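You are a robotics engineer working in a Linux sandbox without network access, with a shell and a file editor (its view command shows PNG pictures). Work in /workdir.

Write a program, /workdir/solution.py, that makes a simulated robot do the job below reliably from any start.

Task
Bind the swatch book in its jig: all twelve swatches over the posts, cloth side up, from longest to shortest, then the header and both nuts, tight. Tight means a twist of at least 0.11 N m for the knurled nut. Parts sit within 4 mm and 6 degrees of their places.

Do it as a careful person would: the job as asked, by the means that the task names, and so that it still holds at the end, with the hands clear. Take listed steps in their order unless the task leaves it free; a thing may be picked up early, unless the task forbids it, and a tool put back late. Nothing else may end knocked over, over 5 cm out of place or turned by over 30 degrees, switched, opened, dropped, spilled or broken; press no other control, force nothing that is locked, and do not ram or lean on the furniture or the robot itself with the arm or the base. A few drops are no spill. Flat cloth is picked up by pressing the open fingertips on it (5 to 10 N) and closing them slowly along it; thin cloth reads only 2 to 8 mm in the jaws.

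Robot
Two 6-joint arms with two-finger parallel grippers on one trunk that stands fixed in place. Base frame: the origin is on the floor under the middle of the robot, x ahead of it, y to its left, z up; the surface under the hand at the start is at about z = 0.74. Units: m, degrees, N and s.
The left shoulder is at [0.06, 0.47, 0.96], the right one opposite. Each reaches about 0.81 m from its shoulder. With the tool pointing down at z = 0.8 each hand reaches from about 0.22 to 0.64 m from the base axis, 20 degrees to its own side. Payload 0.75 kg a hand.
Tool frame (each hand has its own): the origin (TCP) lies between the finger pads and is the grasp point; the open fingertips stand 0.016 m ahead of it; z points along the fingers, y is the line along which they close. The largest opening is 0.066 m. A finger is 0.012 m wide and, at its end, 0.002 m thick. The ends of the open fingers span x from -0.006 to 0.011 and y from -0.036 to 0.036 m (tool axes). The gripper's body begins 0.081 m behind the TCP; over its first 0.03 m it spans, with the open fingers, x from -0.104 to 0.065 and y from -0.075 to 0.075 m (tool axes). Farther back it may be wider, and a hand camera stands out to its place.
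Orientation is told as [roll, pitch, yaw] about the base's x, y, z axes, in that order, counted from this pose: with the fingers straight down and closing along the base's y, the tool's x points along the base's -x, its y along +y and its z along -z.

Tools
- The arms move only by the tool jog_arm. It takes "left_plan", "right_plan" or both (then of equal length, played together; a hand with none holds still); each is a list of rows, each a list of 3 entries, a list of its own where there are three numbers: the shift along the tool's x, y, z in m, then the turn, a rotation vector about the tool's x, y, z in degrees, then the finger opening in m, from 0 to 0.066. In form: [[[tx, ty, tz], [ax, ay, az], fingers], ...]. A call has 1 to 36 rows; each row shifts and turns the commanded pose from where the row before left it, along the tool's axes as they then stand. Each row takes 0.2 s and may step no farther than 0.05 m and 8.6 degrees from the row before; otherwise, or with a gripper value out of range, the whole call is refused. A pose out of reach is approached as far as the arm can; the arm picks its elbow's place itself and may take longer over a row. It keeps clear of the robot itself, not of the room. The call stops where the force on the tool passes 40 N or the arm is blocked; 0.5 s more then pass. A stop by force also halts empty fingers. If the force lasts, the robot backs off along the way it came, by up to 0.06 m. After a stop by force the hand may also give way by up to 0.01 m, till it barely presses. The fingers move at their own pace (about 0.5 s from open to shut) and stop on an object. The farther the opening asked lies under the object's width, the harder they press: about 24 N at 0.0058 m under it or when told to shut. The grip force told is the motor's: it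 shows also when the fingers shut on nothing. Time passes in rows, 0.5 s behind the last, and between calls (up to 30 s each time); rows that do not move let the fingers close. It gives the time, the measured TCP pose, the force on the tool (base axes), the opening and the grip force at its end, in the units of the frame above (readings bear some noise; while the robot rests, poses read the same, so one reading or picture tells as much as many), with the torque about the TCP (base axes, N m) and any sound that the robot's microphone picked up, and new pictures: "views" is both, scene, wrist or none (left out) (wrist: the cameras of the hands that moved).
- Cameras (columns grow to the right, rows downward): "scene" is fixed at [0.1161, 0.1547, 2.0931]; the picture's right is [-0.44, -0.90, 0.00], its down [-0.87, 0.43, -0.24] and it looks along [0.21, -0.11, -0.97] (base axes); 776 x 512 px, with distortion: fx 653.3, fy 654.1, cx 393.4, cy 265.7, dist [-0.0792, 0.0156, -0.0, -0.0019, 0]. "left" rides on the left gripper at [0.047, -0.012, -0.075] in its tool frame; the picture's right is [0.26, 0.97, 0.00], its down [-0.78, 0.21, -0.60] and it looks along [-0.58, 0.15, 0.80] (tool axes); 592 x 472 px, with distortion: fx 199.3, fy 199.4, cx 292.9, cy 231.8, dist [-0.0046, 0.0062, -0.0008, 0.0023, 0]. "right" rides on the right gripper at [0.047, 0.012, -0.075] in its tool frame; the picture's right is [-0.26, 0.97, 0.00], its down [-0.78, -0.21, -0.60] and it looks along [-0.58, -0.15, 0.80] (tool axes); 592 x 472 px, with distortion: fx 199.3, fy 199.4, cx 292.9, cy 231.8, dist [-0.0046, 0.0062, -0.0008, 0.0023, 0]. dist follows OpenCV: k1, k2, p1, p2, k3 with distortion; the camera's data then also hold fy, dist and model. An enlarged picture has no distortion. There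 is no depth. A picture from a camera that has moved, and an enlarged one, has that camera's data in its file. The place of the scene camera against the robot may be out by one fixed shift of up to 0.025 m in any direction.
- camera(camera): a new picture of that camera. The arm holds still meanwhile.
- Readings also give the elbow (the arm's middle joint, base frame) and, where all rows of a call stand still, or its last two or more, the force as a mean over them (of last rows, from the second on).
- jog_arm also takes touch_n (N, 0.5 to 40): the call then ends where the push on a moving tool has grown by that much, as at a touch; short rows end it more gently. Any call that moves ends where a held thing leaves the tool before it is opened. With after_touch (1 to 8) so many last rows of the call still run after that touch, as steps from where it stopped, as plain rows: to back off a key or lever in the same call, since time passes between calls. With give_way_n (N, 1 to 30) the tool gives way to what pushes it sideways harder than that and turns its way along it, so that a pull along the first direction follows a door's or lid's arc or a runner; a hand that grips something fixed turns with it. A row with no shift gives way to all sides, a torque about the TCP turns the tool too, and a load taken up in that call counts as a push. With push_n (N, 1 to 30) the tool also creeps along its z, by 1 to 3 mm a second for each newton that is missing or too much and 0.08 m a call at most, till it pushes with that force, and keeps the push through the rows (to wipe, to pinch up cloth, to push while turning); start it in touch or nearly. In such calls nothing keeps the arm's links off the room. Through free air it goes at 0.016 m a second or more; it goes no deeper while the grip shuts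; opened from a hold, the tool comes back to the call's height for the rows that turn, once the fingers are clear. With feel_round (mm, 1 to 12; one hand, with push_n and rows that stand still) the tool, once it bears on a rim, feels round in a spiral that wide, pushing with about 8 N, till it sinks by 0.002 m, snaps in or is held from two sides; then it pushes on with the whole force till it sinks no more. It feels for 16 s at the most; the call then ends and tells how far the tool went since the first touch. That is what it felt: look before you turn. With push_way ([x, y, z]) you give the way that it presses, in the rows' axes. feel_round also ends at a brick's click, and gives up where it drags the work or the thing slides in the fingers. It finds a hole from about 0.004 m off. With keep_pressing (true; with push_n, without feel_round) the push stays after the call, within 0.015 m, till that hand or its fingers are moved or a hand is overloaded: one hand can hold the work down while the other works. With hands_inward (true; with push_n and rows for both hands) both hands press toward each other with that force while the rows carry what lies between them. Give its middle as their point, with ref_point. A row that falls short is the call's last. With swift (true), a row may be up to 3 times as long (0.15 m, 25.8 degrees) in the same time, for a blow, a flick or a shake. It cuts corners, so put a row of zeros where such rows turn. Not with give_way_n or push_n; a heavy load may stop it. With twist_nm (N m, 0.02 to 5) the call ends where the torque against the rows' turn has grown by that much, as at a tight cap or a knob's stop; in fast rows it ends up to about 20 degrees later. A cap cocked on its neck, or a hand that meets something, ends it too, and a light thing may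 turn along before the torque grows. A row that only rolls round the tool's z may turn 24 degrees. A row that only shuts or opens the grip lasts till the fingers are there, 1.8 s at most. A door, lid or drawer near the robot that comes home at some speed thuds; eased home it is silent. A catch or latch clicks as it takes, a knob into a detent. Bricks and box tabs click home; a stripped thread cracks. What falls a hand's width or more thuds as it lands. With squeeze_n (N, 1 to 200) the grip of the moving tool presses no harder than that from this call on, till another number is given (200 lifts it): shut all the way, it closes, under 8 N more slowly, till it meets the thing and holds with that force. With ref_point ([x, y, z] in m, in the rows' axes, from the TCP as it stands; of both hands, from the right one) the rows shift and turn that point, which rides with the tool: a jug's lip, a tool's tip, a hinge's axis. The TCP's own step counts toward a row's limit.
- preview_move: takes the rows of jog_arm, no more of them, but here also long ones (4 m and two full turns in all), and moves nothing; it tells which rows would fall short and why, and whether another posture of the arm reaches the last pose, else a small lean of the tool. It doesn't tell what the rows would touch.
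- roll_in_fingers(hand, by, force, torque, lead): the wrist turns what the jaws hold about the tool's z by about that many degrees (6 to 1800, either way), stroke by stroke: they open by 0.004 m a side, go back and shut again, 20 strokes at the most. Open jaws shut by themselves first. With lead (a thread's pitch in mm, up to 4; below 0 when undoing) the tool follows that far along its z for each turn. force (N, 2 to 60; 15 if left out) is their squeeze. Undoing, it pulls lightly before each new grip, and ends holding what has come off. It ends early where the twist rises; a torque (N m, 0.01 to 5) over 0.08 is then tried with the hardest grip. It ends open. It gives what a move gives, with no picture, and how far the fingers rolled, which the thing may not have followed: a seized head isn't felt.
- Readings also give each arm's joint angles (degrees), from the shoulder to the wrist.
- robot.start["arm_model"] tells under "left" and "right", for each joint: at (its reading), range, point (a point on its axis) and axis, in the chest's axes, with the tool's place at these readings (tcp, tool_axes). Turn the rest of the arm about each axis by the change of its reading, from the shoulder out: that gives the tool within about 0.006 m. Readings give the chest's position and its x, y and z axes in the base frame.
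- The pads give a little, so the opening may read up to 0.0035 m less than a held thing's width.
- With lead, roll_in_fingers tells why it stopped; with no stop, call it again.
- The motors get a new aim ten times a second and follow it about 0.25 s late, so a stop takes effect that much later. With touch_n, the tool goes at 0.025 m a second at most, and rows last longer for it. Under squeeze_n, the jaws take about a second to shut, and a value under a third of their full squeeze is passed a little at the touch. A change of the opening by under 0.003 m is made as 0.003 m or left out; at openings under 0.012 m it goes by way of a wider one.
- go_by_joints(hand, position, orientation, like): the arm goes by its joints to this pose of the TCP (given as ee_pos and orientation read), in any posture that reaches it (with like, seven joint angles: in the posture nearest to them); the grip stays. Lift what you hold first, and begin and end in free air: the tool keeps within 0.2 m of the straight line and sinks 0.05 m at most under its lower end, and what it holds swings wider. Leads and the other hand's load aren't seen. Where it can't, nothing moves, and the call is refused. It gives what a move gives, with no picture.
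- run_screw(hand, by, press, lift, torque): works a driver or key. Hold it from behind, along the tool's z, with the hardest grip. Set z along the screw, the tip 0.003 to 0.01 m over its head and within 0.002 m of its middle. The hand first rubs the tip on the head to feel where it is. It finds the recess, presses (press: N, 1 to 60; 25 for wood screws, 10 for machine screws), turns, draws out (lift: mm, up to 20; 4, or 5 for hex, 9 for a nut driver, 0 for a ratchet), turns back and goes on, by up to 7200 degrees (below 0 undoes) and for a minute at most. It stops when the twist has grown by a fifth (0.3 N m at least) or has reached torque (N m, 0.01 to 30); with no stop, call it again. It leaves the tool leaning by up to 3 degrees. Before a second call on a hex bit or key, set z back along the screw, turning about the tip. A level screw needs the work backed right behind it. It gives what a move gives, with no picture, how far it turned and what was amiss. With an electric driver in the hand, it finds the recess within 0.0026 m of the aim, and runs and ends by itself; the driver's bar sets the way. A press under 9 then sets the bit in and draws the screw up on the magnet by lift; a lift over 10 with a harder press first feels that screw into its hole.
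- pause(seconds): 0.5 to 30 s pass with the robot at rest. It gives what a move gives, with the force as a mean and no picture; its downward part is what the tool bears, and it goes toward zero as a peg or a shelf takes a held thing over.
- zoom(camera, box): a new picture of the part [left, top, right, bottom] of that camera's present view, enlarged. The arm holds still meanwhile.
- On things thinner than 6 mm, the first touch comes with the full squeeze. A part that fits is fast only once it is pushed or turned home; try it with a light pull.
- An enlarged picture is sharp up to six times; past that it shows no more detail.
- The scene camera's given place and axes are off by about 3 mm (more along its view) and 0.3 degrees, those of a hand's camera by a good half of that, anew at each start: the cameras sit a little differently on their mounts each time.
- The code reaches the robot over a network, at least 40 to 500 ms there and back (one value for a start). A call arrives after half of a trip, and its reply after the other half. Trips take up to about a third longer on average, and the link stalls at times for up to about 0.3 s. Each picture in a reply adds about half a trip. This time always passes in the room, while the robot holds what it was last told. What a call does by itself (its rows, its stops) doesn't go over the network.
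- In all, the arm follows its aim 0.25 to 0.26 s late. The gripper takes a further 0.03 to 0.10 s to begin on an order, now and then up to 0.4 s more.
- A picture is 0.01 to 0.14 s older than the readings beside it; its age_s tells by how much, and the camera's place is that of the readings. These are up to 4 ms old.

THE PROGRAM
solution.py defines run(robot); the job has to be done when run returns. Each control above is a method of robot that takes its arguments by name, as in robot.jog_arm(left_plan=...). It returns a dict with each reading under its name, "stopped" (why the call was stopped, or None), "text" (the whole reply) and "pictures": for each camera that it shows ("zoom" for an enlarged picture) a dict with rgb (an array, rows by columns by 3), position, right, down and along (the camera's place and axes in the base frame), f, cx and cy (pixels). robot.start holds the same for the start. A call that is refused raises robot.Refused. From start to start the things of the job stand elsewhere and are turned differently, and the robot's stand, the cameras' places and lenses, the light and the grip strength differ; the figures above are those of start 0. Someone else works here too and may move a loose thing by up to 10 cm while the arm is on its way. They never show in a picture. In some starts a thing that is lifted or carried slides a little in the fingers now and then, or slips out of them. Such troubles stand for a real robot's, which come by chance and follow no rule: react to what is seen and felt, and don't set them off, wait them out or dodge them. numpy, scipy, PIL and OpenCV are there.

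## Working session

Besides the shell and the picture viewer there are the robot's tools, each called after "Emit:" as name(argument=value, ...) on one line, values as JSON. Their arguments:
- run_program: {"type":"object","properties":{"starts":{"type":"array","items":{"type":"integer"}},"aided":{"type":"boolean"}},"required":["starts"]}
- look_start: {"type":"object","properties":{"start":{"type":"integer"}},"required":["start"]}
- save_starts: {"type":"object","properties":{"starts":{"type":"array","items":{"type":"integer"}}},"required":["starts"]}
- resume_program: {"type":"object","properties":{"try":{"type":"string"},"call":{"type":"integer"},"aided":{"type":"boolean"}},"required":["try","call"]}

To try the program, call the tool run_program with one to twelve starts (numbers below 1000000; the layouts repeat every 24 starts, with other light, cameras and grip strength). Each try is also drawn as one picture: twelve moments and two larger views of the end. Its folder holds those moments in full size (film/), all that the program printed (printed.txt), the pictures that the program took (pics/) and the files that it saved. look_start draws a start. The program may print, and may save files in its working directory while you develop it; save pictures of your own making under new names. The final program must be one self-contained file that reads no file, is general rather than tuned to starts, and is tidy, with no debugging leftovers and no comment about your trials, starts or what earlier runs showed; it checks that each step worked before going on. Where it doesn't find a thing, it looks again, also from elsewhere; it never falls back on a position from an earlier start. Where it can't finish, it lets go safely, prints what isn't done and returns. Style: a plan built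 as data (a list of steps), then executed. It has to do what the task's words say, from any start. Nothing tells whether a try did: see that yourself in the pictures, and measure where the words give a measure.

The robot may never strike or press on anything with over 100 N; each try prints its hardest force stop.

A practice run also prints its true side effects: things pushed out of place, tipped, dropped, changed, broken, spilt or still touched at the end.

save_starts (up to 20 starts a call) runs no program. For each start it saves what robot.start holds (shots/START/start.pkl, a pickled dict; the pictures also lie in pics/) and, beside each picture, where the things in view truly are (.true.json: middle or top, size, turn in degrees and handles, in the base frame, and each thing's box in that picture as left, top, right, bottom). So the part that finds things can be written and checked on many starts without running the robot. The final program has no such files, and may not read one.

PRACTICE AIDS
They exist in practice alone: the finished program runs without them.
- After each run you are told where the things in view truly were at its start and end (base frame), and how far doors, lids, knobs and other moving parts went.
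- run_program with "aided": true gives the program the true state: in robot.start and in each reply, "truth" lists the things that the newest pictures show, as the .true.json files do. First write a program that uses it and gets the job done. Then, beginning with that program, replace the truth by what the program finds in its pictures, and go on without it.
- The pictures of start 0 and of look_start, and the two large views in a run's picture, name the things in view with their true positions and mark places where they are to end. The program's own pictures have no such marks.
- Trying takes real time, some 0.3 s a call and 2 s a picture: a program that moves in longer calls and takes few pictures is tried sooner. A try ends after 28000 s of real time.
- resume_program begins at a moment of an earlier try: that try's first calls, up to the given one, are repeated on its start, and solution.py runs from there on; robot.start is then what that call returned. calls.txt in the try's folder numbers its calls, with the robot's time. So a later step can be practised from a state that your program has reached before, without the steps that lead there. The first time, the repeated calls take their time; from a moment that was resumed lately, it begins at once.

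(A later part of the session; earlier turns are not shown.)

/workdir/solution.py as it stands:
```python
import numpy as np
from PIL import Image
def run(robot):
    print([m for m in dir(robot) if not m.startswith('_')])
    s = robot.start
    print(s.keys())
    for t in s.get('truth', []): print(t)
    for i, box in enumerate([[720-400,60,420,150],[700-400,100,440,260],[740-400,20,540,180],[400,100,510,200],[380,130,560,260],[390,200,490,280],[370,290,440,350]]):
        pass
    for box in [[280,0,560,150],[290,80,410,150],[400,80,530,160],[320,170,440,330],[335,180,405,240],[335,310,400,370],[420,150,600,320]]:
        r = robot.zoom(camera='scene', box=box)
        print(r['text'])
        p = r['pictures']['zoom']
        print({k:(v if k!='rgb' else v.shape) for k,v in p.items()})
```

View /tmp/z.png

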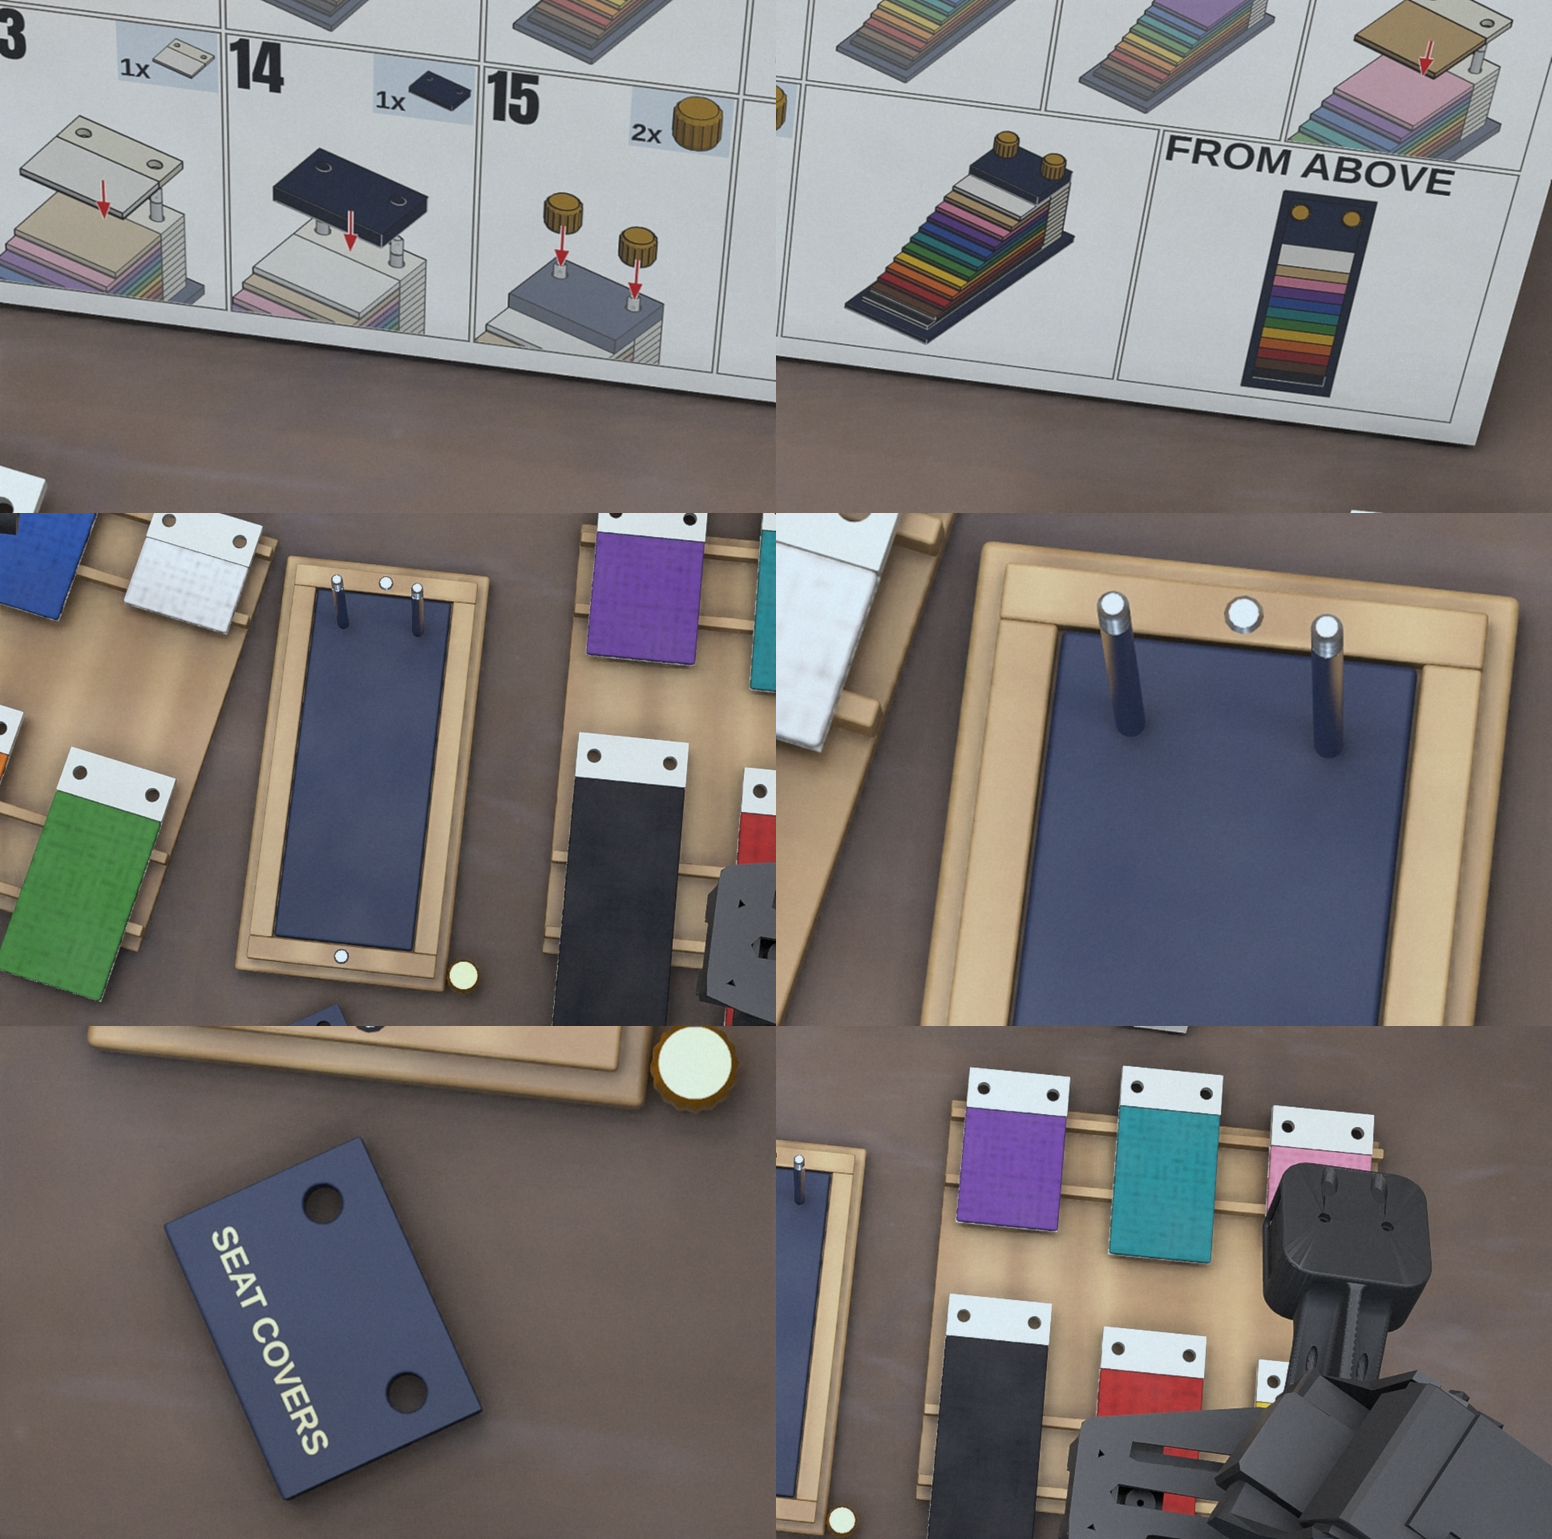

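View /workdir/runs/003_start1/film.png

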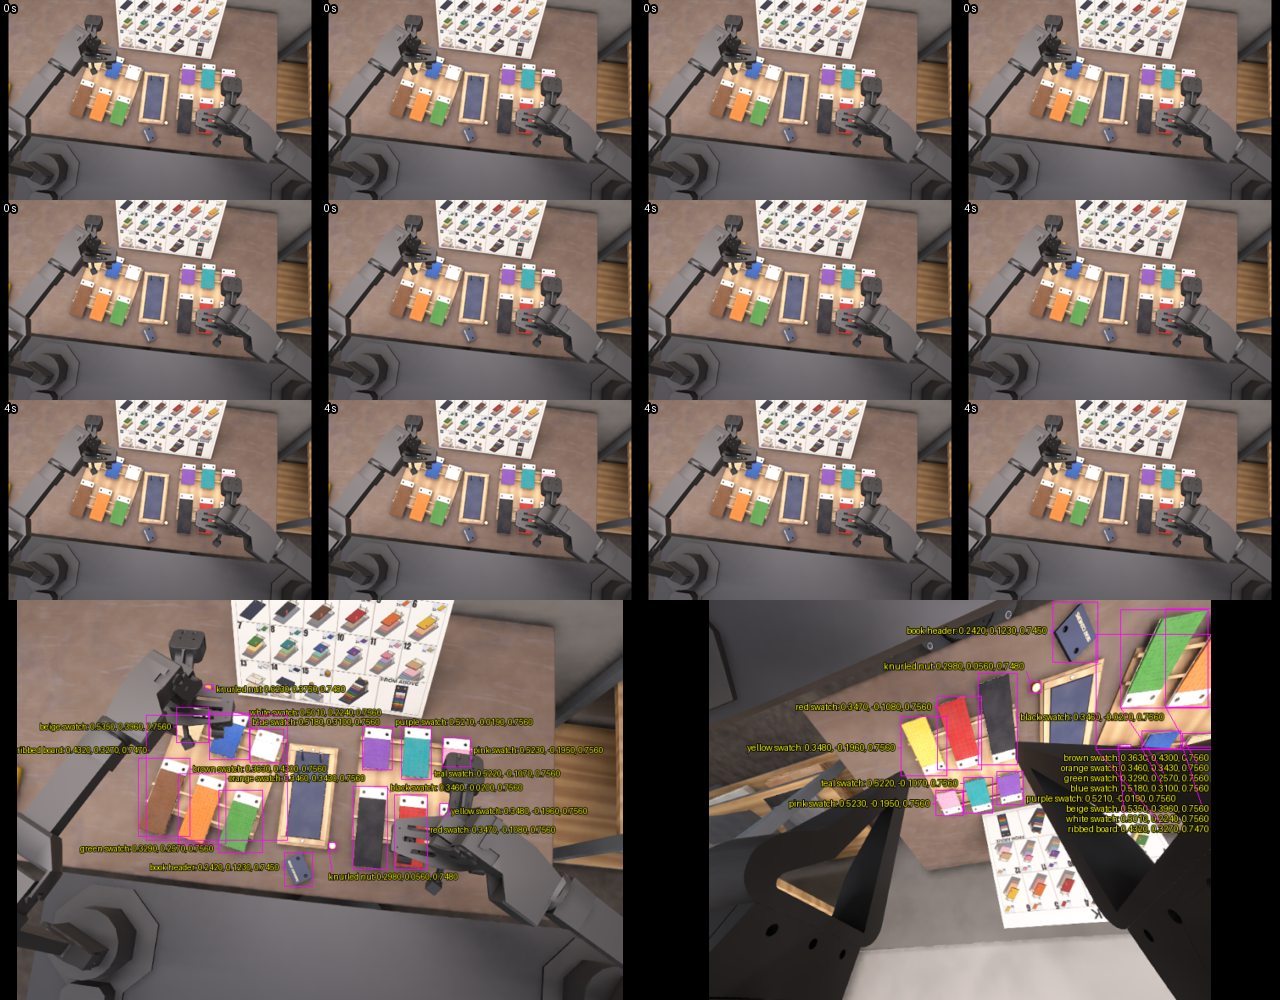

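```bash
mkdir -p /workdir/dev; cd /workdir; cat > dev/lib0.py <<'EOF'
import numpy as np, pickle
from scipy.spatial.transform import Rotation as Rot
np.set_printoptions(precision=4, suppress=True, linewidth=200)
R0 = np.diag([-1.0, 1.0, -1.0])
def rpy(r, p, y): return Rot.from_euler('xyz', [r, p, y], degrees=True).as_matrix() @ R0
def to_rpy(R): return Rot.from_matrix(R @ R0).as_euler('xyz', degrees=True)
LOG=[]
class Bot:
    def __init__(s, robot):
        s.r = robot; s.last = robot.start; s.n=0
        s.cmd = {h: s.pose(h) for h in ('left','right')}
        s.grip = {h: 0.066 for h in ('left','right')}
    def pose(s, h):
        return np.array(s.last[h+'_ee_pos']), rpy(*s.last[h+'_orientation'])
    def call(s, name, **k):
        r = getattr(s.r, name)(**k); s.n+=1
        if 'left_ee_pos' in r: s.last = r
        LOG.append((s.n, name, k, {a:(b if a!='pictures' else {c:{x:y for x,y in p.items() if x!='rgb'} for c,p in b.items()}) for a,b in r.items()}))
        return r
    def rows(s, h, p, R, step=0.04, turn=7, n=None):
        p0, Ra = s.cmd[h]
        rv = Rot.from_matrix(Ra.T @ R).as_rotvec()
        n = n or max(1, int(np.ceil(np.linalg.norm(p-p0)/step)), int(np.ceil(np.degrees(np.linalg.norm(rv))/turn)))
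        out=[]; Rc=Ra
        for i in range(n):
            out.append([(Rc.T @ (p-p0)/n).tolist(), np.degrees(rv/n).tolist(), s.grip[h]])
            Rc = Rc @ Rot.from_rotvec(rv/n).as_matrix()
        s.cmd[h]=(np.array(p,float),R)
        return out
    def go(s, h, p, R=None, step=0.04, n=None, hold=0, **k):
        R = s.cmd[h][1] if R is None else R
        rows = s.rows(h, np.array(p,float), R, step, n=n)+[[[0,0,0],[0,0,0],s.grip[h]]]*hold
        r = s.call('jog_arm', **{h+'_plan': rows}, **k)
        s.show(h)
        return r
    def show(s,h):
        r=s.last; p,R=s.pose(h)
        print(s.n, h, 't',r['time'],'cmd', s.cmd[h][0], to_rpy(s.cmd[h][1]).round(1), 'err', ((p-s.cmd[h][0])*1000).round(1), np.degrees(Rot.from_matrix(R@s.cmd[h][1].T).as_rotvec()).round(1), 'F', r[h+'_force'], 'w', r[h+'_gripper_width'], r[h+'_finger_force'], 'q', r[h+'_joint angles'], r['stopped'] or '')
def dump():
    pickle.dump(LOG, open('log.pkl','wb'))
EOF
cat dev/lib0.py > solution.py; cat >> solution.py <<'EOF'
def run(robot):
    b = Bot(robot)
    try:
        r=b.go('right', [0.39,-0.02,0.90], rpy(0,0,1), views='wrist'); print(r['text'])
        b.go('right', [0.39,-0.02,0.90], hold=3)
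        b.go('right', [0.39,-0.02,0.83], views='wrist')
        # left looks at right hand and jig from the side
        b.go('left', [0.42,0.25,0.90], rpy(0,0,-90), views='both')
        b.call('zoom', camera='left', box=[150,150,450,400])
        b.go('left', [0.46,0.22,0.83], rpy(0,0,-90), views='wrist')
        b.call('zoom', camera='left', box=[200,150,400,350])
        for ax in range(3):
            for sg in (1,-1):
                for i in range(6):
                    p=b.cmd['right'][0].copy(); p[ax]+=sg*0.0015
                    b.go('right', p)
    finally:
        dump()
EOF
```

```text
(no output)
```

Emit:
run_program(starts=[1], aided=true)

```text
start 1: the program ran to its end; ended at 49 s after 43 calls; force stops 0; side effects: none; picture: runs/005_start1/film.png
truly, at the start (base frame, m): black swatch middle [0.346, -0.02, 0.756], turned -89.0 degrees; brown swatch middle [0.363, 0.43, 0.756], turned -101.0 degrees; red swatch middle [0.347, -0.108, 0.756], turned -89.0 degrees; orange swatch middle [0.346, 0.343, 0.756], turned -101.0 degrees; yellow swatch middle [0.348, -0.196, 0.756], turned -89.0 degrees; green swatch middle [0.329, 0.257, 0.756], turned -101.0 degrees; teal swatch middle [0.522, -0.107, 0.756], turned -89.0 degrees; blue swatch middle [0.518, 0.31, 0.756], turned -101.0 degrees; purple swatch middle [0.521, -0.019, 0.756], turned -89.0 degrees; pink swatch middle [0.523, -0.195, 0.756], turned -89.0 degrees; beige swatch middle [0.535, 0.396, 0.756], turned -101.0 degrees; white swatch middle [0.501, 0.224, 0.756], turned -101.0 degrees; book header middle [0.242, 0.123, 0.745], turned -149.0 degrees; knurled nut middle [0.298, 0.056, 0.748], turned 30.0 degrees; knurled nut middle [0.623, 0.375, 0.748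], turned -79.0 degrees; ribbed board middle [0.432, 0.327, 0.747], turned -101.0 degrees
truly, at the end (base frame, m): black swatch middle [0.346, -0.02, 0.756], turned -89.0 degrees; brown swatch middle [0.363, 0.43, 0.756], turned -101.0 degrees; red swatch middle [0.347, -0.108, 0.756], turned -89.0 degrees; orange swatch middle [0.346, 0.343, 0.756], turned -101.0 degrees; yellow swatch middle [0.348, -0.196, 0.756], turned -89.0 degrees; green swatch middle [0.329, 0.257, 0.756], turned -101.0 degrees; teal swatch middle [0.522, -0.107, 0.756], turned -89.0 degrees; blue swatch middle [0.518, 0.31, 0.756], turned -101.0 degrees; purple swatch middle [0.521, -0.019, 0.756], turned -89.0 degrees; pink swatch middle [0.523, -0.195, 0.756], turned -89.0 degrees; beige swatch middle [0.535, 0.396, 0.756], turned -101.0 degrees; white swatch middle [0.501, 0.224, 0.756], turned -101.0 degrees; book header middle [0.242, 0.123, 0.745], turned -149.0 degrees; knurled nut middle [0.298, 0.056, 0.748], turned 30.0 degrees; knurled nut middle [0.623, 0.375, 0.748], turned -79.0 degrees; ribbed board middle [0.435, -0.107, 0.747], turned -89.0 degrees
 -4.9] [-0.3  0.3  0. ] F [7.2, 9.6, -0.3] w 0.0661 0.1 q [54.2, 51.6, 0.0, 52.9, 0.1, 76.0, 53.1] 
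30 right t 35.2 cmd [ 0.39   -0.0185  0.83  ] [0. 0. 1.] err [-2.6  1.1 -8.2] [-0.7  0.5  0. ] F [9.4, 14.0, -1.8] w 0.0661 0.0 q [54.1, 51.5, 0.0, 53.6, 0.1, 75.7, 53.0] 
31 right t 36.2 cmd [ 0.39 -0.02  0.83] [0. 0. 1.] err [ -2.9   0.2 -11.3] [-0.9  0.7  0. ] F [9.5, 14.0, -2.9] w 0.0661 0.0 q [54.0, 51.5, 0.0, 54.3, 0.1, 75.4, 52.9] 
32 right t 37.3 cmd [ 0.39   -0.02    0.8315] [0. 0. 1.] err [ -2.6   0.1 -12.6] [-0.9  0.7  0. ] F [5.5, 8.8, -3.6] w 0.0661 0.1 q [53.9, 51.5, 0.0, 54.3, 0.1, 75.4, 52.9] 
33 right t 38.3 cmd [ 0.39  -0.02   0.833] [0. 0. 1.] err [ -2.8  -0.3 -13.7] [-0.9  0.7  0. ] F [4.2, 6.1, -4.8] w 0.0661 0.1 q [53.9, 51.4, 0.0, 54.3, 0.1, 75.4, 52.9] 
34 right t 39.4 cmd [ 0.39   -0.02    0.8345] [0. 0. 1.] err [ -3.1  -0.6 -14.2] [-1.   0.8  0. ] F [4.1, 6.9, -6.0] w 0.0661 0.1 q [53.9, 51.3, 0.0, 54.3, 0.1, 75.7, 52.9] 
35 right t 40.4 cmd [ 0.39  -0.02   0.836] [0. 0. 1.] err [ -2.7  -0.4 -13.3] [-0.9  0.7  0. ] F [6.7, 8.6, -5.0] w 0.0661 0.0 q [53.9, 51.1, 0.0, 54.3, 0.1, 75.7, 52.9] 
36 right t 41.4 cmd [ 0.39   -0.02    0.8375] [0. 0. 1.] err [ -2.9  -1.  -14.3] [-1.   0.8  0. ] F [3.2, 3.1, -4.9] w 0.0661 0.0 q [53.9, 51.1, 0.0, 54.3, 0.1, 76.0, 52.9] 
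37 right t 42.5 cmd [ 0.39  -0.02   0.839] [0. 0. 1.] err [ -3.1  -1.4 -15.4] [-1.2  0.9  0. ] F [1.8, 3.2, -5.6] w 0.0661 0.2 q [53.9, 51.0, 0.0, 54.3, 0.1, 76.2, 52.9] 
38 right t 43.5 cmd [ 0.39   -0.02    0.8375] [0. 0. 1.] err [ -3.3  -1.3 -13.7] [-1.1  0.9  0. ] F [6.8, 10.0, -3.4] w 0.0661 0.0 q [53.9, 51.0, 0.0, 54.3, 0.1, 76.2, 52.9] 
39 right t 44.5 cmd [ 0.39  -0.02   0.836] [0. 0. 1.] err [ -3.1  -1.1 -11.9] [-1.   0.8  0. ] F [6.7, 9.7, -2.7] w 0.0661 0.0 q [53.9, 51.0, 0.0, 54.3, 0.1, 76.1, 52.9] 
40 right t 45.6 cmd [ 0.39   -0.02    0.8345] [0. 0. 1.] err [ -2.8  -0.6 -10.2] [-0.9  0.7  0. ] F [5.0, 8.0, -2.1] w 0.0661 0.0 q [53.9, 50.9, 0.0, 54.3, 0.1, 76.0, 52.9] 
41 right t 46.6 cmd [ 0.39  -0.02   0.833] [0. 0. 1.] err [-2.5 -0.3 -8.5] [-0.8  0.6  0. ] F [6.7, 8.8, -1.1] w 0.0661 0.0 q [53.9, 50.9, 0.0, 54.3, 0.1, 75.8, 52.8] 
42 right t 47.7 cmd [ 0.39   -0.02    0.8315] [0. 0. 1.] err [-1.8  0.4 -6.7] [-0.6  0.4  0. ] F [7.9, 11.0, 0.3] w 0.0661 0.0 q [53.9, 50.9, 0.0, 54.3, 0.1, 75.5, 52.8] 
43 right t 48.7 cmd [ 0.39 -0.02  0.83] [0. 0. 1.] err [-1.7  0.6 -5.2] [-0.5  0.4  0. ] F [6.9, 10.3, 0.0] w 0.0661 0.1 q [53.9, 50.9, 0.0, 54.3, 0.1, 75.4, 52.8]
```

```bash
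cd /workdir; d=$(ls -d runs/* | tail -1); echo $d; ls $d $d/pics; cat $d/printed.txt
```

```text
runs/005_start1
runs/005_start1:
calls.txt
film
film.png
log.pkl
pics
printed.txt
solution.py

runs/005_start1/pics:
000_left.json
000_left.png
000_right.json
000_right.png
000_scene.json
000_scene.png
001_right.json
001_right.png
003_right.json
003_right.png
004_left.json
004_left.png
004_scene.json
004_scene.png
005_zoom.json
005_zoom.png
006_left.json
006_left.png
007_zoom.json
007_zoom.png
1 right t 1.9 cmd [ 0.39 -0.02  0.9 ] [0. 0. 1.] err [-2.8 -0.9  1.4] [-0.3  0.3 -0.1] F [-9.2, -11.3, -0.7] w 0.0661 0.0 q [53.9, 46.3, 0.0, 48.2, 0.1, 86.0, 52.9] 
time: 1.9
left_ee_pos: [0.4391, 0.3051, 1.0004]
left_orientation: [0.4, 0.8, -0.1]
left_force: [0.7, -0.9, 0.2]
left_ft_torque: [0.03, 0.06, -0.01]
left_gripper_width: 0.0661
left_finger_force: 0.0
left_joint angles: [23.5, 11.8, 0.0, 86.2, 0.0, 83.0, 23.4]
left_elbow: [0.17, 0.4219, 1.2411]
right_ee_pos: [0.3872, -0.0209, 0.9014]
right_orientation: [-0.3, 0.3, 0.9]
right_force: [-9.2, -11.3, -0.7]
right_ft_torque: [-0.18, 0.25, -0.04]
right_gripper_width: 0.0661
right_finger_force: 0.0
right_joint angles: [53.9, 46.3, 0.0, 48.2, 0.1, 86.0, 52.9]
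right_elbow: [0.212, -0.262, 1.1241]
right joints allow a turn about the tool's z of: [120.0, -220.0]
chest position: [-0.0001, -0.0001, 0.96]
chest axes: [[1.0, 0.0, 0.0], [0.0, 1.0, 0.0], [0.0, 0.0, 1.0]]
2 right t 3.7 cmd [ 0.39 -0.02  0.9 ] [0. 0. 1.] err [-2.3 -0.2  1.1] [-0.1  0.2 -0.1] F [-8.9, -10.4, 0.5] w 0.0661 0.0 q [53.9, 46.4, 0.0, 48.1, 0.1, 85.8, 52.9] 
3 right t 4.9 cmd [ 0.39 -0.02  0.83] [0. 0. 1.] err [0.5 3.1 7.4] [ 0.5 -0.3 -0.1] F [1.0, 3.2, 2.8] w 0.0661 0.0 q [53.9, 49.7, 0.0, 54.1, 0.1, 75.6, 52.9] 
4 left t 8.5 cmd [0.42 0.25 0.9 ] [  0.   0. -90.] err [3.1 0.3 6.4] [-0.3 -0.6  0.2] F [1.8, 0.4, 3.5] w 0.0661 0.0 q [31.2, 17.8, 0.0, 96.2, -0.1, 65.5, -58.6] 
6 left t 10.8 cmd [0.46 0.22 0.83] [  0.   0. -90.] err [-1.4  3.3  1.9] [0.3 0.3 0. ] F [-7.5, 5.6, 2.2] w 0.0661 0.0 q [31.8, 32.3, 0.0, 87.8, -0.1, 60.4, -58.2] 
8 right t 12.5 cmd [ 0.3915 -0.02    0.83  ] [0. 0. 1.] err [-2.   2.1  2.2] [ 0.2 -0.1  0. ] F [-8.5, -10.6, 0.9] w 0.0661 0.1 q [53.9, 50.0, 0.0, 54.4, 0.1, 75.3, 52.8] 
9 right t 13.5 cmd [ 0.393 -0.02   0.83 ] [0. 0. 1.] err [-3.4  2.   1.7] [0.2 0.  0. ] F [-9.5, -12.4, -0.1] w 0.0661 0.0 q [53.9, 50.1, 0.0, 54.4, 0.1, 75.4, 52.8] 
10 right t 14.6 cmd [ 0.3945 -0.02    0.83  ] [0. 0. 1.] err [-2.3  1.9  2. ] [ 0.2 -0.1  0. ] F [-9.6, -12.8, 0.2] w 0.0661 0.0 q [53.7, 50.5, 0.0, 53.7, 0.1, 75.7, 52.6] 
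11 right t 15.6 cmd [ 0.396 -0.02   0.83 ] [0. 0. 1.] err [-2.2  1.7  2. ] [ 0.2 -0.1  0. ] F [-9.8, -12.8, 0.3] w 0.0661 0.0 q [53.5, 50.7, 0.0, 53.2, 0.1, 75.9, 52.4] 
12 right t 16.6 cmd [ 0.3975 -0.02    0.83  ] [0. 0. 1.] err [-2.2  1.8  2.1] [ 0.2 -0.1  0. ] F [-10.1, -12.9, 0.1] w 0.0661 0.0 q [53.4, 50.9, 0.0, 52.8, 0.1, 76.2, 52.3] 
13 right t 17.6 cmd [ 0.399 -0.02   0.83 ] [0. 0. 1.] err [-2.2  1.7  2.1] [ 0.2 -0.1  0. ] F [-9.6, -12.5, 0.3] w 0.0661 0.1 q [53.3, 51.2, 0.0, 52.3, 0.1, 76.4, 52.2] 
14 right t 18.7 cmd [ 0.3975 -0.02    0.83  ] [0. 0. 1.] err [-0.6  1.7  2.1] [ 0.2 -0.1  0. ] F [0.2, -0.1, 1.7] w 0.0661 0.1 q [53.3, 51.2, 0.0, 52.3, 0.1, 76.4, 52.2] 
15 right t 19.7 cmd [ 0.396 -0.02   0.83 ] [0. 0. 1.] err [0.8 1.6 1.3] [ 0.2 -0.1  0. ] F [4.8, 6.3, 2.2] w 0.0661 0.1 q [53.3, 51.2, 0.0, 52.4, 0.1, 76.2, 52.2] 
16 right t 20.8 cmd [ 0.3945 -0.02    0.83  ] [0. 0. 1.] err [ 0.9  0.8 -0.7] [-0.   0.1 -0.1] F [5.5, 6.8, 0.9] w 0.0661 0.1 q [53.3, 51.2, 0.0, 52.8, 0.1, 76.1, 52.3] 
17 right t 21.8 cmd [ 0.393 -0.02   0.83 ] [0. 0. 1.] err [ 1.3 -0.5 -3.1] [-0.2  0.2 -0.1] F [7.0, 9.2, -0.4] w 0.0661 0.0 q [53.4, 51.2, 0.0, 53.3, 0.1, 75.8, 52.4] 
18 right t 22.8 cmd [ 0.3915 -0.02    0.83  ] [0. 0. 1.] err [ 0.7 -0.9 -5.7] [-0.4  0.4  0. ] F [7.9, 10.5, 0.2] w 0.0661 0.1 q [53.5, 51.2, 0.0, 53.9, 0.1, 75.6, 52.5] 
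19 right t 23.8 cmd [ 0.39 -0.02  0.83] [0. 0. 1.] err [ 0.  -0.2 -7.2] [-0.6  0.5  0. ] F [8.7, 11.9, -1.2] w 0.0661 0.1 q [53.7, 51.1, 0.0, 54.3, 0.1, 75.4, 52.7] 
20 right t 24.9 cmd [ 0.39   -0.0185  0.83  ] [0. 0. 1.] err [-0.9 -2.6 -8.2] [-0.7  0.6  0. ] F [1.0, 1.6, -2.9] w 0.0661 0.0 q [53.7, 51.1, 0.0, 54.5, 0.1, 75.4, 52.7] 
21 right t 25.9 cmd [ 0.39  -0.017  0.83 ] [0. 0. 1.] err [-0.9 -1.9 -5.6] [-0.5  0.4  0. ] F [-5.8, -7.1, -2.4] w 0.0661 0.0 q [53.9, 51.1, 0.0, 54.0, 0.1, 75.6, 52.8] 
22 right t 26.9 cmd [ 0.39   -0.0155  0.83  ] [0. 0. 1.] err [ 0.  -1.4 -2.6] [-0.2  0.2 -0.1] F [-6.9, -9.4, -1.3] w 0.0661 0.1 q [53.9, 51.1, 0.0, 53.4, 0.1, 75.8, 52.9] 
23 right t 27.9 cmd [ 0.39  -0.014  0.83 ] [0. 0. 1.] err [ 0.  -0.1  0.6] [0.1 0.  0. ] F [-8.3, -12.9, -1.0] w 0.0661 0.0 q [54.1, 51.1, 0.0, 52.7, 0.1, 76.1, 53.0] 
24 right t 29.0 cmd [ 0.39   -0.0125  0.83  ] [0. 0. 1.] err [-0.4 -0.3  1.8] [ 0.2 -0.1 -0.1] F [-9.2, -13.9, -0.1] w 0.0661 0.1 q [54.2, 51.3, 0.0, 52.2, 0.1, 76.4, 53.2] 
25 right t 30.0 cmd [ 0.39  -0.011  0.83 ] [0. 0. 1.] err [ 0.1 -0.7  2.3] [ 0.2 -0.1 -0.1] F [-10.7, -14.6, -0.9] w 0.0661 0.0 q [54.2, 51.6, 0.0, 51.5, 0.1, 76.8, 53.2] 
26 right t 31.1 cmd [ 0.39   -0.0125  0.83  ] [0. 0. 1.] err [0.1 0.9 2.3] [ 0.2 -0.1 -0.1] F [-0.5, -1.5, 1.9] w 0.0661 0.1 q [54.2, 51.6, 0.0, 51.5, 0.1, 76.8, 53.2] 
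27 right t 32.1 cmd [ 0.39  -0.014  0.83 ] [0. 0. 1.] err [0.1 2.4 1.6] [ 0.2 -0.1 -0.1] F [4.1, 5.1, 2.6] w 0.0661 0.0 q [54.2, 51.6, 0.0, 51.6, 0.1, 76.6, 53.2] 
28 right t 33.1 cmd [ 0.39   -0.0155  0.83  ] [0. 0. 1.] err [-1.4  1.6 -2.7] [-0.2  0.2 -0.1] F [7.3, 9.5, 0.2] w 0.0661 0.1 q [54.2, 51.6, 0.0, 52.5, 0.1, 76.2, 53.2] 
29 right t 34.1 cmd [ 0.39  -0.017  0.83 ] [0. 0. 1.] err [-1.9  1.9 -4.9] [-0.3  0.3  0. ] F [7.2, 9.6, -0.3] w 0.0661 0.1 q [54.2, 51.6, 0.0, 52.9, 0.1, 76.0, 53.1] 
30 right t 35.2 cmd [ 0.39   -0.0185  0.83  ] [0. 0. 1.] err [-2.6  1.1 -8.2] [-0.7  0.5  0. ] F [9.4, 14.0, -1.8] w 0.0661 0.0 q [54.1, 51.5, 0.0, 53.6, 0.1, 75.7, 53.0] 
31 right t 36.2 cmd [ 0.39 -0.02  0.83] [0. 0. 1.] err [ -2.9   0.2 -11.3] [-0.9  0.7  0. ] F [9.5, 14.0, -2.9] w 0.0661 0.0 q [54.0, 51.5, 0.0, 54.3, 0.1, 75.4, 52.9] 
32 right t 37.3 cmd [ 0.39   -0.02    0.8315] [0. 0. 1.] err [ -2.6   0.1 -12.6] [-0.9  0.7  0. ] F [5.5, 8.8, -3.6] w 0.0661 0.1 q [53.9, 51.5, 0.0, 54.3, 0.1, 75.4, 52.9] 
33 right t 38.3 cmd [ 0.39  -0.02   0.833] [0. 0. 1.] err [ -2.8  -0.3 -13.7] [-0.9  0.7  0. ] F [4.2, 6.1, -4.8] w 0.0661 0.1 q [53.9, 51.4, 0.0, 54.3, 0.1, 75.4, 52.9] 
34 right t 39.4 cmd [ 0.39   -0.02    0.8345] [0. 0. 1.] err [ -3.1  -0.6 -14.2] [-1.   0.8  0. ] F [4.1, 6.9, -6.0] w 0.0661 0.1 q [53.9, 51.3, 0.0, 54.3, 0.1, 75.7, 52.9] 
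35 right t 40.4 cmd [ 0.39  -0.02   0.836] [0. 0. 1.] err [ -2.7  -0.4 -13.3] [-0.9  0.7  0. ] F [6.7, 8.6, -5.0] w 0.0661 0.0 q [53.9, 51.1, 0.0, 54.3, 0.1, 75.7, 52.9] 
36 right t 41.4 cmd [ 0.39   -0.02    0.8375] [0. 0. 1.] err [ -2.9  -1.  -14.3] [-1.   0.8  0. ] F [3.2, 3.1, -4.9] w 0.0661 0.0 q [53.9, 51.1, 0.0, 54.3, 0.1, 76.0, 52.9] 
37 right t 42.5 cmd [ 0.39  -0.02   0.839] [0. 0. 1.] err [ -3.1  -1.4 -15.4] [-1.2  0.9  0. ] F [1.8, 3.2, -5.6] w 0.0661 0.2 q [53.9, 51.0, 0.0, 54.3, 0.1, 76.2, 52.9] 
38 right t 43.5 cmd [ 0.39   -0.02    0.8375] [0. 0. 1.] err [ -3.3  -1.3 -13.7] [-1.1  0.9  0. ] F [6.8, 10.0, -3.4] w 0.0661 0.0 q [53.9, 51.0, 0.0, 54.3, 0.1, 76.2, 52.9] 
39 right t 44.5 cmd [ 0.39  -0.02   0.836] [0. 0. 1.] err [ -3.1  -1.1 -11.9] [-1.   0.8  0. ] F [6.7, 9.7, -2.7] w 0.0661 0.0 q [53.9, 51.0, 0.0, 54.3, 0.1, 76.1, 52.9] 
40 right t 45.6 cmd [ 0.39   -0.02    0.8345] [0. 0. 1.] err [ -2.8  -0.6 -10.2] [-0.9  0.7  0. ] F [5.0, 8.0, -2.1] w 0.0661 0.0 q [53.9, 50.9, 0.0, 54.3, 0.1, 76.0, 52.9] 
41 right t 46.6 cmd [ 0.39  -0.02   0.833] [0. 0. 1.] err [-2.5 -0.3 -8.5] [-0.8  0.6  0. ] F [6.7, 8.8, -1.1] w 0.0661 0.0 q [53.9, 50.9, 0.0, 54.3, 0.1, 75.8, 52.8] 
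42 right t 47.7 cmd [ 0.39   -0.02    0.8315] [0. 0. 1.] err [-1.8  0.4 -6.7] [-0.6  0.4  0. ] F [7.9, 11.0, 0.3] w 0.0661 0.0 q [53.9, 50.9, 0.0, 54.3, 0.1, 75.5, 52.8] 
43 right t 48.7 cmd [ 0.39 -0.02  0.83] [0. 0. 1.] err [-1.7  0.6 -5.2] [-0.5  0.4  0. ] F [6.9, 10.3, 0.0] w 0.0661 0.1 q [53.9, 50.9, 0.0, 54.3, 0.1, 75.4, 52.8] 
```

```bash
cd /workdir; cat > dev/mont.py <<'EOF'
import sys
from PIL import Image, ImageDraw
def mont(fs, out, cols=2, scale=1.0):
    ims=[Image.open(f).convert('RGB') for f in fs]
    ims=[i.resize((int(i.width*scale),int(i.height*scale)),Image.LANCZOS) for i in ims]
    w=max(i.width for i in ims); h=max(i.height for i in ims)
    W=Image.new('RGB',(w*cols,h*((len(ims)+cols-1)//cols)))
    for j,i in enumerate(ims):
        ImageDraw.Draw(i).text((3,3),fs[j].split('/')[-1],fill=(255,255,0))
        W.paste(i,((j%cols)*w,(j//cols)*h))
    W.save(out)
if __name__=='__main__':
    mont(sys.argv[3:], '/tmp/m.png', int(sys.argv[1]), float(sys.argv[2]))
EOF
d=runs/005_start1/pics; python3 dev/mont.py 2 1 $d/001_right.png $d/003_right.png $d/004_left.png $d/005_zoom.png $d/006_left.png $d/007_zoom.png
```

```text
(no output)
```

View /tmp/m.png

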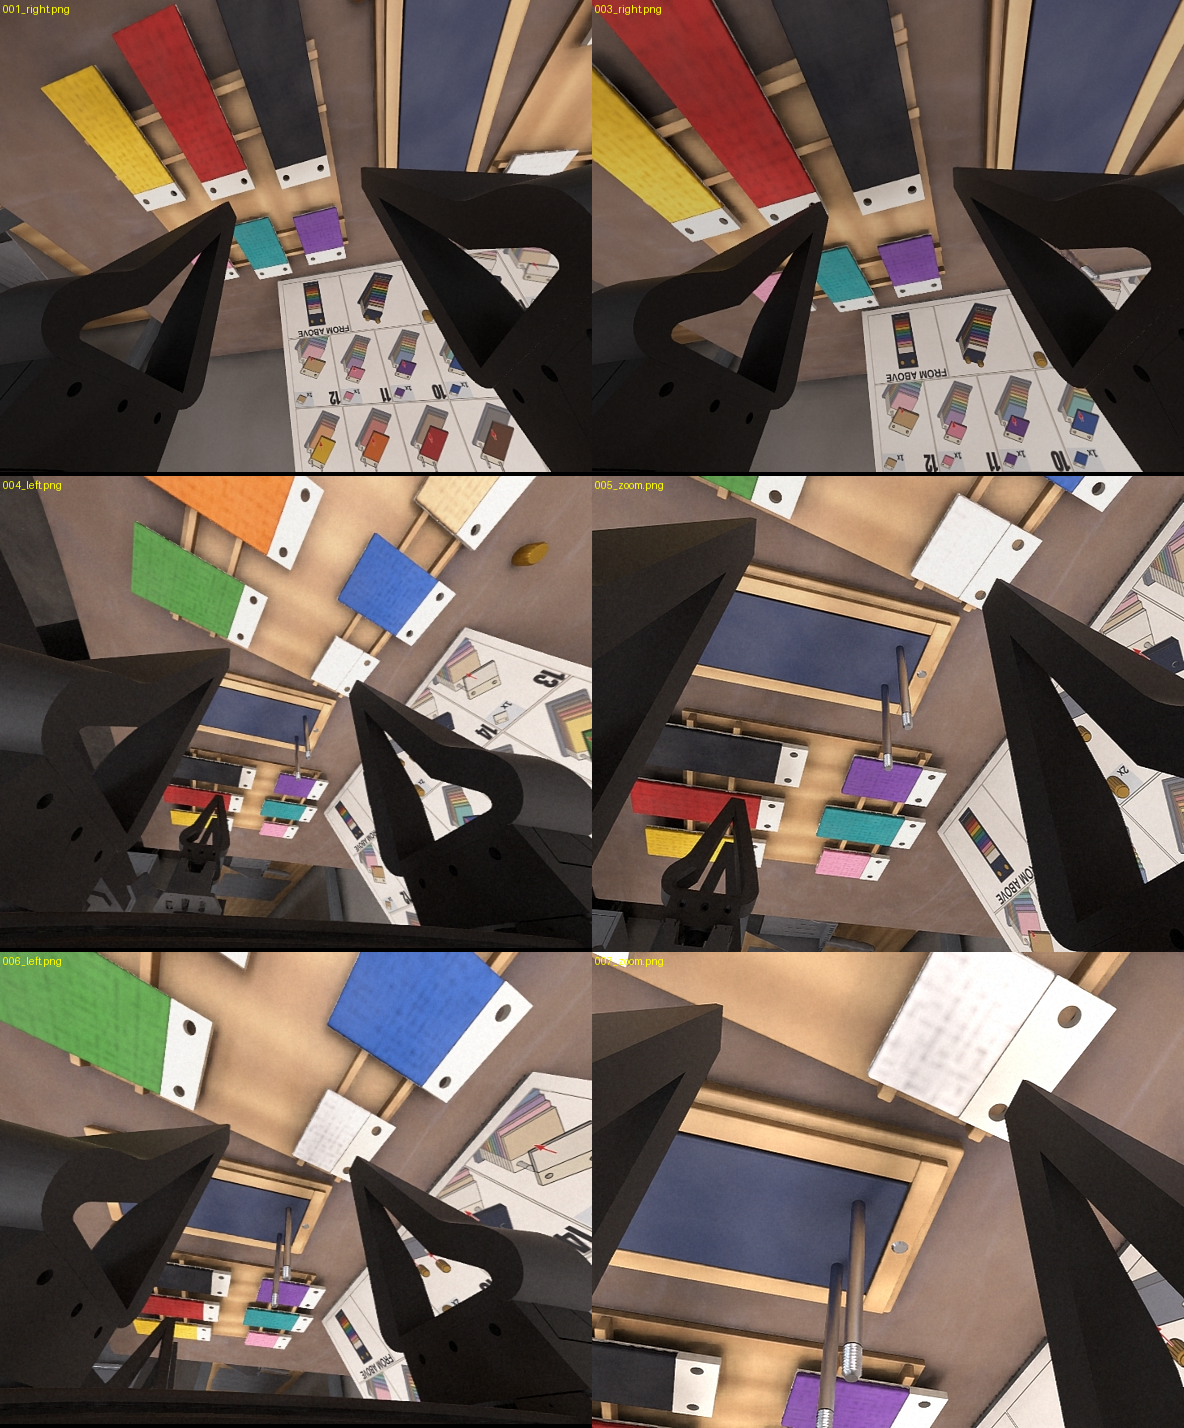

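```bash
cd /workdir; cat > dev/kin.py <<'EOF'
import numpy as np
from scipy.spatial.transform import Rotation as Rot
R0 = np.diag([-1.0, 1.0, -1.0])
def rpy(r, p, y): return Rot.from_euler('xyz', [r, p, y], degrees=True).as_matrix() @ R0
class Kin:
    def __init__(s, start, h):
        m=start['arm_model'][h]; idx=[0,1,3,4,5,6]; s.idx=idx
        s.at=np.radians(np.array(m['at'])[idx]); s.pt=np.array(m['point'])[idx]+start['chest position']
        s.ax=np.array(m['axis'])[idx]; s.ax/=np.linalg.norm(s.ax,axis=1)[:,None]
        s.tcp=np.array(m['tcp'])+start['chest position']; s.R=Rot.from_matrix(np.array(m['tool_axes']).T).as_matrix()
    def fk(s,q,jac=False):
        R=np.eye(3); t=np.zeros(3); A=[];P=[]
        for i in range(6):
            A.append(R@s.ax[i]); P.append(R@s.pt[i]+t)
            Ri=Rot.from_rotvec(s.ax[i]*(q[i]-s.at[i])).as_matrix()
            t=t+R@(s.pt[i]-Ri@s.pt[i]); R=R@Ri
        p=R@s.tcp+t
        if jac: return p,R@s.R,np.array([np.r_[np.cross(a,p-b),a] for a,b in zip(A,P)]).T
        return p,R@s.R
    def ik(s,p,R,q):
        q=q.copy()
        for i in range(30):
            a,B,J=s.fk(q,True)
            e=np.r_[p-a,Rot.from_matrix(R@B.T).as_rotvec()]
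            d=np.linalg.solve(J.T@J+1e-8*np.eye(6),J.T@e); q+=d*min(1,0.3/max(abs(d).max(),1e-9))
            if abs(d).max()<1e-7: break
        return q
EOF
cat > /tmp/a.py <<'EOF'
import sys; sys.path.insert(0,'/workdir/dev')
from kin import *
import pickle
np.set_printoptions(precision=2, suppress=True, linewidth=200)
st=pickle.load(open('/workdir/shots/1/start.pkl','rb'))
L=pickle.load(open('/workdir/runs/005_start1/log.pkl','rb'))
h='right';K=Kin(st,h)
p=np.array(st[h+'_ee_pos']);R=rpy(*st[h+'_orientation'])
for n,name,k,r in L:
    if h+'_plan' not in k: continue
    for row in k[h+'_plan']:
        p=p+R@row[0]; R=R@Rot.from_rotvec(np.radians(row[1])).as_matrix()
    q=np.radians(np.array(r[h+'_joint angles'])[K.idx])
    a,B=K.fk(q); pm=np.array(r[h+'_ee_pos']); Rm=rpy(*r[h+'_orientation'])
    qm=K.ik(pm,Rm,q); qc=K.ik(p,R,q)
    print(n,'fkerr',(a-pm)*1000,'qm',np.degrees(qm),'qc-qm',np.degrees(qc-qm), r[h+'_force'])
print(K.fk(q,True)[2])
EOF
python3 /tmp/a.py
```

```text
1 fkerr [-0.27 -0.24 -0.51] qm [53.89 46.34 48.02  0.09 86.08 52.93] qc-qm [-0.16  0.32 -0.33 -0.06 -0.41 -0.25] [-9.2, -11.3, -0.7]
2 fkerr [-0.19 -0.14 -0.67] qm [53.88 46.38 48.01  0.14 85.84 52.92] qc-qm [-0.14  0.28 -0.32 -0.1  -0.17 -0.24] [-8.9, -10.4, 0.5]
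3 fkerr [-0.39  0.12 -0.12] qm [53.86 49.77 53.93  0.1  75.74 52.88] qc-qm [-0.12  0.29  0.89 -0.06 -0.61 -0.21] [1.0, 3.2, 2.8]
8 fkerr [0.   0.28 0.62] qm [53.89 50.08 54.36  0.08 75.36 52.82] qc-qm [-0.28  0.22  0.01 -0.04 -0.01 -0.27] [-8.5, -10.6, 0.9]
9 fkerr [-0.43 -0.08  0.14] qm [53.85 50.17 54.3   0.16 75.4  52.75] qc-qm [-0.36  0.37 -0.38 -0.13  0.17 -0.33] [-9.5, -12.4, -0.1]
10 fkerr [-0.63 -0.   -0.51] qm [53.66 50.48 53.64  0.08 75.69 52.58] qc-qm [-0.29  0.3  -0.18 -0.04  0.1  -0.28] [-9.6, -12.8, 0.2]
11 fkerr [0.08 0.03 0.07] qm [53.51 50.69 53.23  0.08 75.89 52.44] qc-qm [-0.27  0.33 -0.24 -0.04  0.13 -0.26] [-9.8, -12.8, 0.3]
12 fkerr [-0.39 -0.33  0.04] qm [53.39 50.95 52.71  0.08 76.15 52.32] qc-qm [-0.27  0.32 -0.2  -0.04  0.1  -0.26] [-10.1, -12.9, 0.1]
13 fkerr [-0.51 -0.02 -0.36] qm [53.27 51.18 52.27  0.08 76.36 52.19] qc-qm [-0.27  0.34 -0.25 -0.04  0.13 -0.26] [-9.6, -12.5, 0.3]
14 fkerr [-0.61 -0.02 -0.36] qm [53.26 51.2  52.24  0.08 76.38 52.19] qc-qm [-0.14  0.07  0.27 -0.04 -0.12 -0.13] [0.2, -0.1, 1.7]
15 fkerr [-0.37  0.26 -0.06] qm [53.26 51.21 52.37  0.08 76.23 52.19] qc-qm [-0.02 -0.19  0.61 -0.04 -0.21 -0.01] [4.8, 6.3, 2.2]
16 fkerr [ 0.1  -0.18 -0.1 ] qm [53.31 51.21 52.77  0.12 76.12 52.33] qc-qm [ 0.05 -0.43  0.69 -0.08 -0.32 -0.03] [5.5, 6.8, 0.9]
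17 fkerr [-0.38  0.63 -0.23] qm [53.34 51.12 53.41  0.07 75.78 52.37] qc-qm [ 0.15 -0.58  0.51 -0.04 -0.21  0.06] [7.0, 9.2, -0.4]
18 fkerr [-0.38 -0.15 -0.66] qm [53.47 51.14 53.88  0.11 75.57 52.39] qc-qm [ 0.14 -0.84  0.5  -0.08 -0.22  0.16] [7.9, 10.5, 0.2]
19 fkerr [-0.34 -0.51 -0.2 ] qm [53.71 51.26 53.95  0.07 75.6  52.64] qc-qm [ 0.02 -1.19  0.87 -0.04 -0.46  0.04] [8.7, 11.9, -1.2]
20 fkerr [-0.02 -0.4  -0.2 ] qm [53.73 51.13 54.41  0.09 75.42 52.65] qc-qm [ 0.1  -0.74 -0.2  -0.06  0.02  0.12] [1.0, 1.6, -2.9]
21 fkerr [-0.57 -0.05 -0.29] qm [53.87 51.15 53.85  0.05 75.67 52.8 ] qc-qm [ 0.05 -0.44 -0.26 -0.02  0.06  0.05] [-5.8, -7.1, -2.4]
22 fkerr [-0.17 -0.27 -0.26] qm [53.91 51.18 53.2   0.08 75.93 52.94] qc-qm [ 0.1  -0.14 -0.25 -0.04  0.11  0.01] [-6.9, -9.4, -1.3]
23 fkerr [-0.41 -0.07  0.09] qm [54.07 51.24 52.46  0.1  76.26 52.99] qc-qm [ 0.03  0.14 -0.15 -0.06  0.09  0.04] [-8.3, -12.9, -1.0]
24 fkerr [-0.3  -0.09 -0.53] qm [54.19 51.25 52.2   0.08 76.36 53.22] qc-qm [-0.    0.47 -0.55 -0.04  0.3  -0.09] [-9.2, -13.9, -0.1]
25 fkerr [-0.09 -0.21 -0.41] qm [54.21 51.55 51.52  0.08 76.74 53.24] qc-qm [ 0.06  0.51 -0.54 -0.04  0.25 -0.03] [-10.7, -14.6, -0.9]
26 fkerr [-0.09 -0.31 -0.41] qm [54.22 51.57 51.48  0.08 76.76 53.25] qc-qm [-0.03  0.15  0.17 -0.04 -0.09 -0.12] [-0.5, -1.5, 1.9]
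27 fkerr [ 0.04 -0.12 -0.22] qm [54.22 51.61 51.53  0.08 76.67 53.25] qc-qm [-0.12 -0.24  0.78 -0.04 -0.32 -0.21] [4.1, 5.1, 2.6]
28 fkerr [-0.13 -0.14 -0.5 ] qm [54.21 51.63 52.35  0.08 76.33 53.23] qc-qm [-0.2  -0.58  0.6  -0.04 -0.29 -0.29] [7.3, 9.5, 0.2]
29 fkerr [-0.34  0.08 -0.33] qm [54.17 51.56 52.9   0.1  75.98 53.09] qc-qm [-0.25 -0.85  0.68 -0.06 -0.25 -0.23] [7.2, 9.6, -0.3]
30 fkerr [-0.07  0.11  0.42] qm [54.12 51.6  53.49  0.02 75.8  53.06] qc-qm [-0.29 -1.21  0.72  0.02 -0.37 -0.29] [9.4, 14.0, -1.8]
31 fkerr [-0.37  0.02  0.01] qm [53.98 51.53 54.25  0.05 75.39 52.91] qc-qm [-0.25 -1.46  0.57 -0.02 -0.26 -0.24] [9.5, 14.0, -2.9]
32 fkerr [ 0.11 -0.45 -0.19] qm [53.95 51.54 54.19  0.05 75.44 52.88] qc-qm [-0.22 -1.57  0.54 -0.02 -0.1  -0.21] [5.5, 8.8, -3.6]
33 fkerr [0.46 0.15 0.38] qm [53.95 51.39 54.4   0.05 75.38 52.87] qc-qm [-0.21 -1.53  0.23 -0.02  0.15 -0.2 ] [4.2, 6.1, -4.8]
34 fkerr [ 0.28 -0.2   0.38] qm [53.95 51.34 54.31  0.07 75.67 52.87] qc-qm [-0.21 -1.58  0.22 -0.04  0.07 -0.19] [4.1, 6.9, -6.0]
35 fkerr [ 0.17 -0.01 -0.08] qm [53.93 51.13 54.22  0.05 75.82 52.86] qc-qm [-0.19 -1.48  0.21 -0.02  0.13 -0.18] [6.7, 8.6, -5.0]
36 fkerr [-0.25 -0.25 -0.56] qm [53.9  51.07 54.25  0.07 75.99 52.83] qc-qm [-0.17 -1.51  0.07 -0.04  0.15 -0.15] [3.2, 3.1, -4.9]
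37 fkerr [-0.32 -0.22  0.03] qm [53.91 51.13 54.06  0.03 76.34 52.84] qc-qm [-0.17 -1.67  0.16  0.01  0.01 -0.17] [1.8, 3.2, -5.6]
38 fkerr [-0.12 -0.32 -0.17] qm [53.91 51.03 54.21  0.09 76.21 52.83] qc-qm [-0.18 -1.47  0.11 -0.06 -0.06 -0.15] [6.8, 10.0, -3.4]
39 fkerr [-0.11 -0.24 -0.48] qm [53.91 50.95 54.3   0.07 76.06 52.84] qc-qm [-0.18 -1.29  0.13 -0.04 -0.12 -0.16] [6.7, 9.7, -2.7]
40 fkerr [-0.07 -0.27  0.28] qm [53.93 50.96 54.24  0.05 75.97 52.86] qc-qm [-0.19 -1.2   0.29 -0.02 -0.23 -0.18] [5.0, 8.0, -2.1]
41 fkerr [ 0.04 -0.01  0.07] qm [53.93 50.93 54.26  0.03 75.84 52.86] qc-qm [-0.19 -1.07  0.37  0.   -0.3  -0.19] [6.7, 8.8, -1.1]
42 fkerr [-0.04  0.14 -0.25] qm [53.93 50.9  54.24 -0.01 75.6  52.87] qc-qm [-0.19 -0.94  0.49  0.04 -0.27 -0.2 ] [7.9, 11.0, 0.3]
43 fkerr [ 0.07  0.22 -0.25] qm [53.91 50.89 54.27  0.05 75.51 52.84] qc-qm [-0.17 -0.82  0.55 -0.02 -0.37 -0.16] [6.9, 10.3, 0.0]
[[-0.45 -0.08 -0.16 -0.16 -0.12  0.  ]
 [ 0.33 -0.11 -0.22  0.11 -0.16 -0.  ]
 [ 0.   -0.56 -0.29  0.    0.    0.  ]
 [ 0.   -0.81 -0.81  0.57 -0.81 -0.01]
 [ 0.    0.59  0.59  0.78  0.59 -0.01]
 [ 1.    0.   -0.   -0.26  0.   -1.  ]]
```

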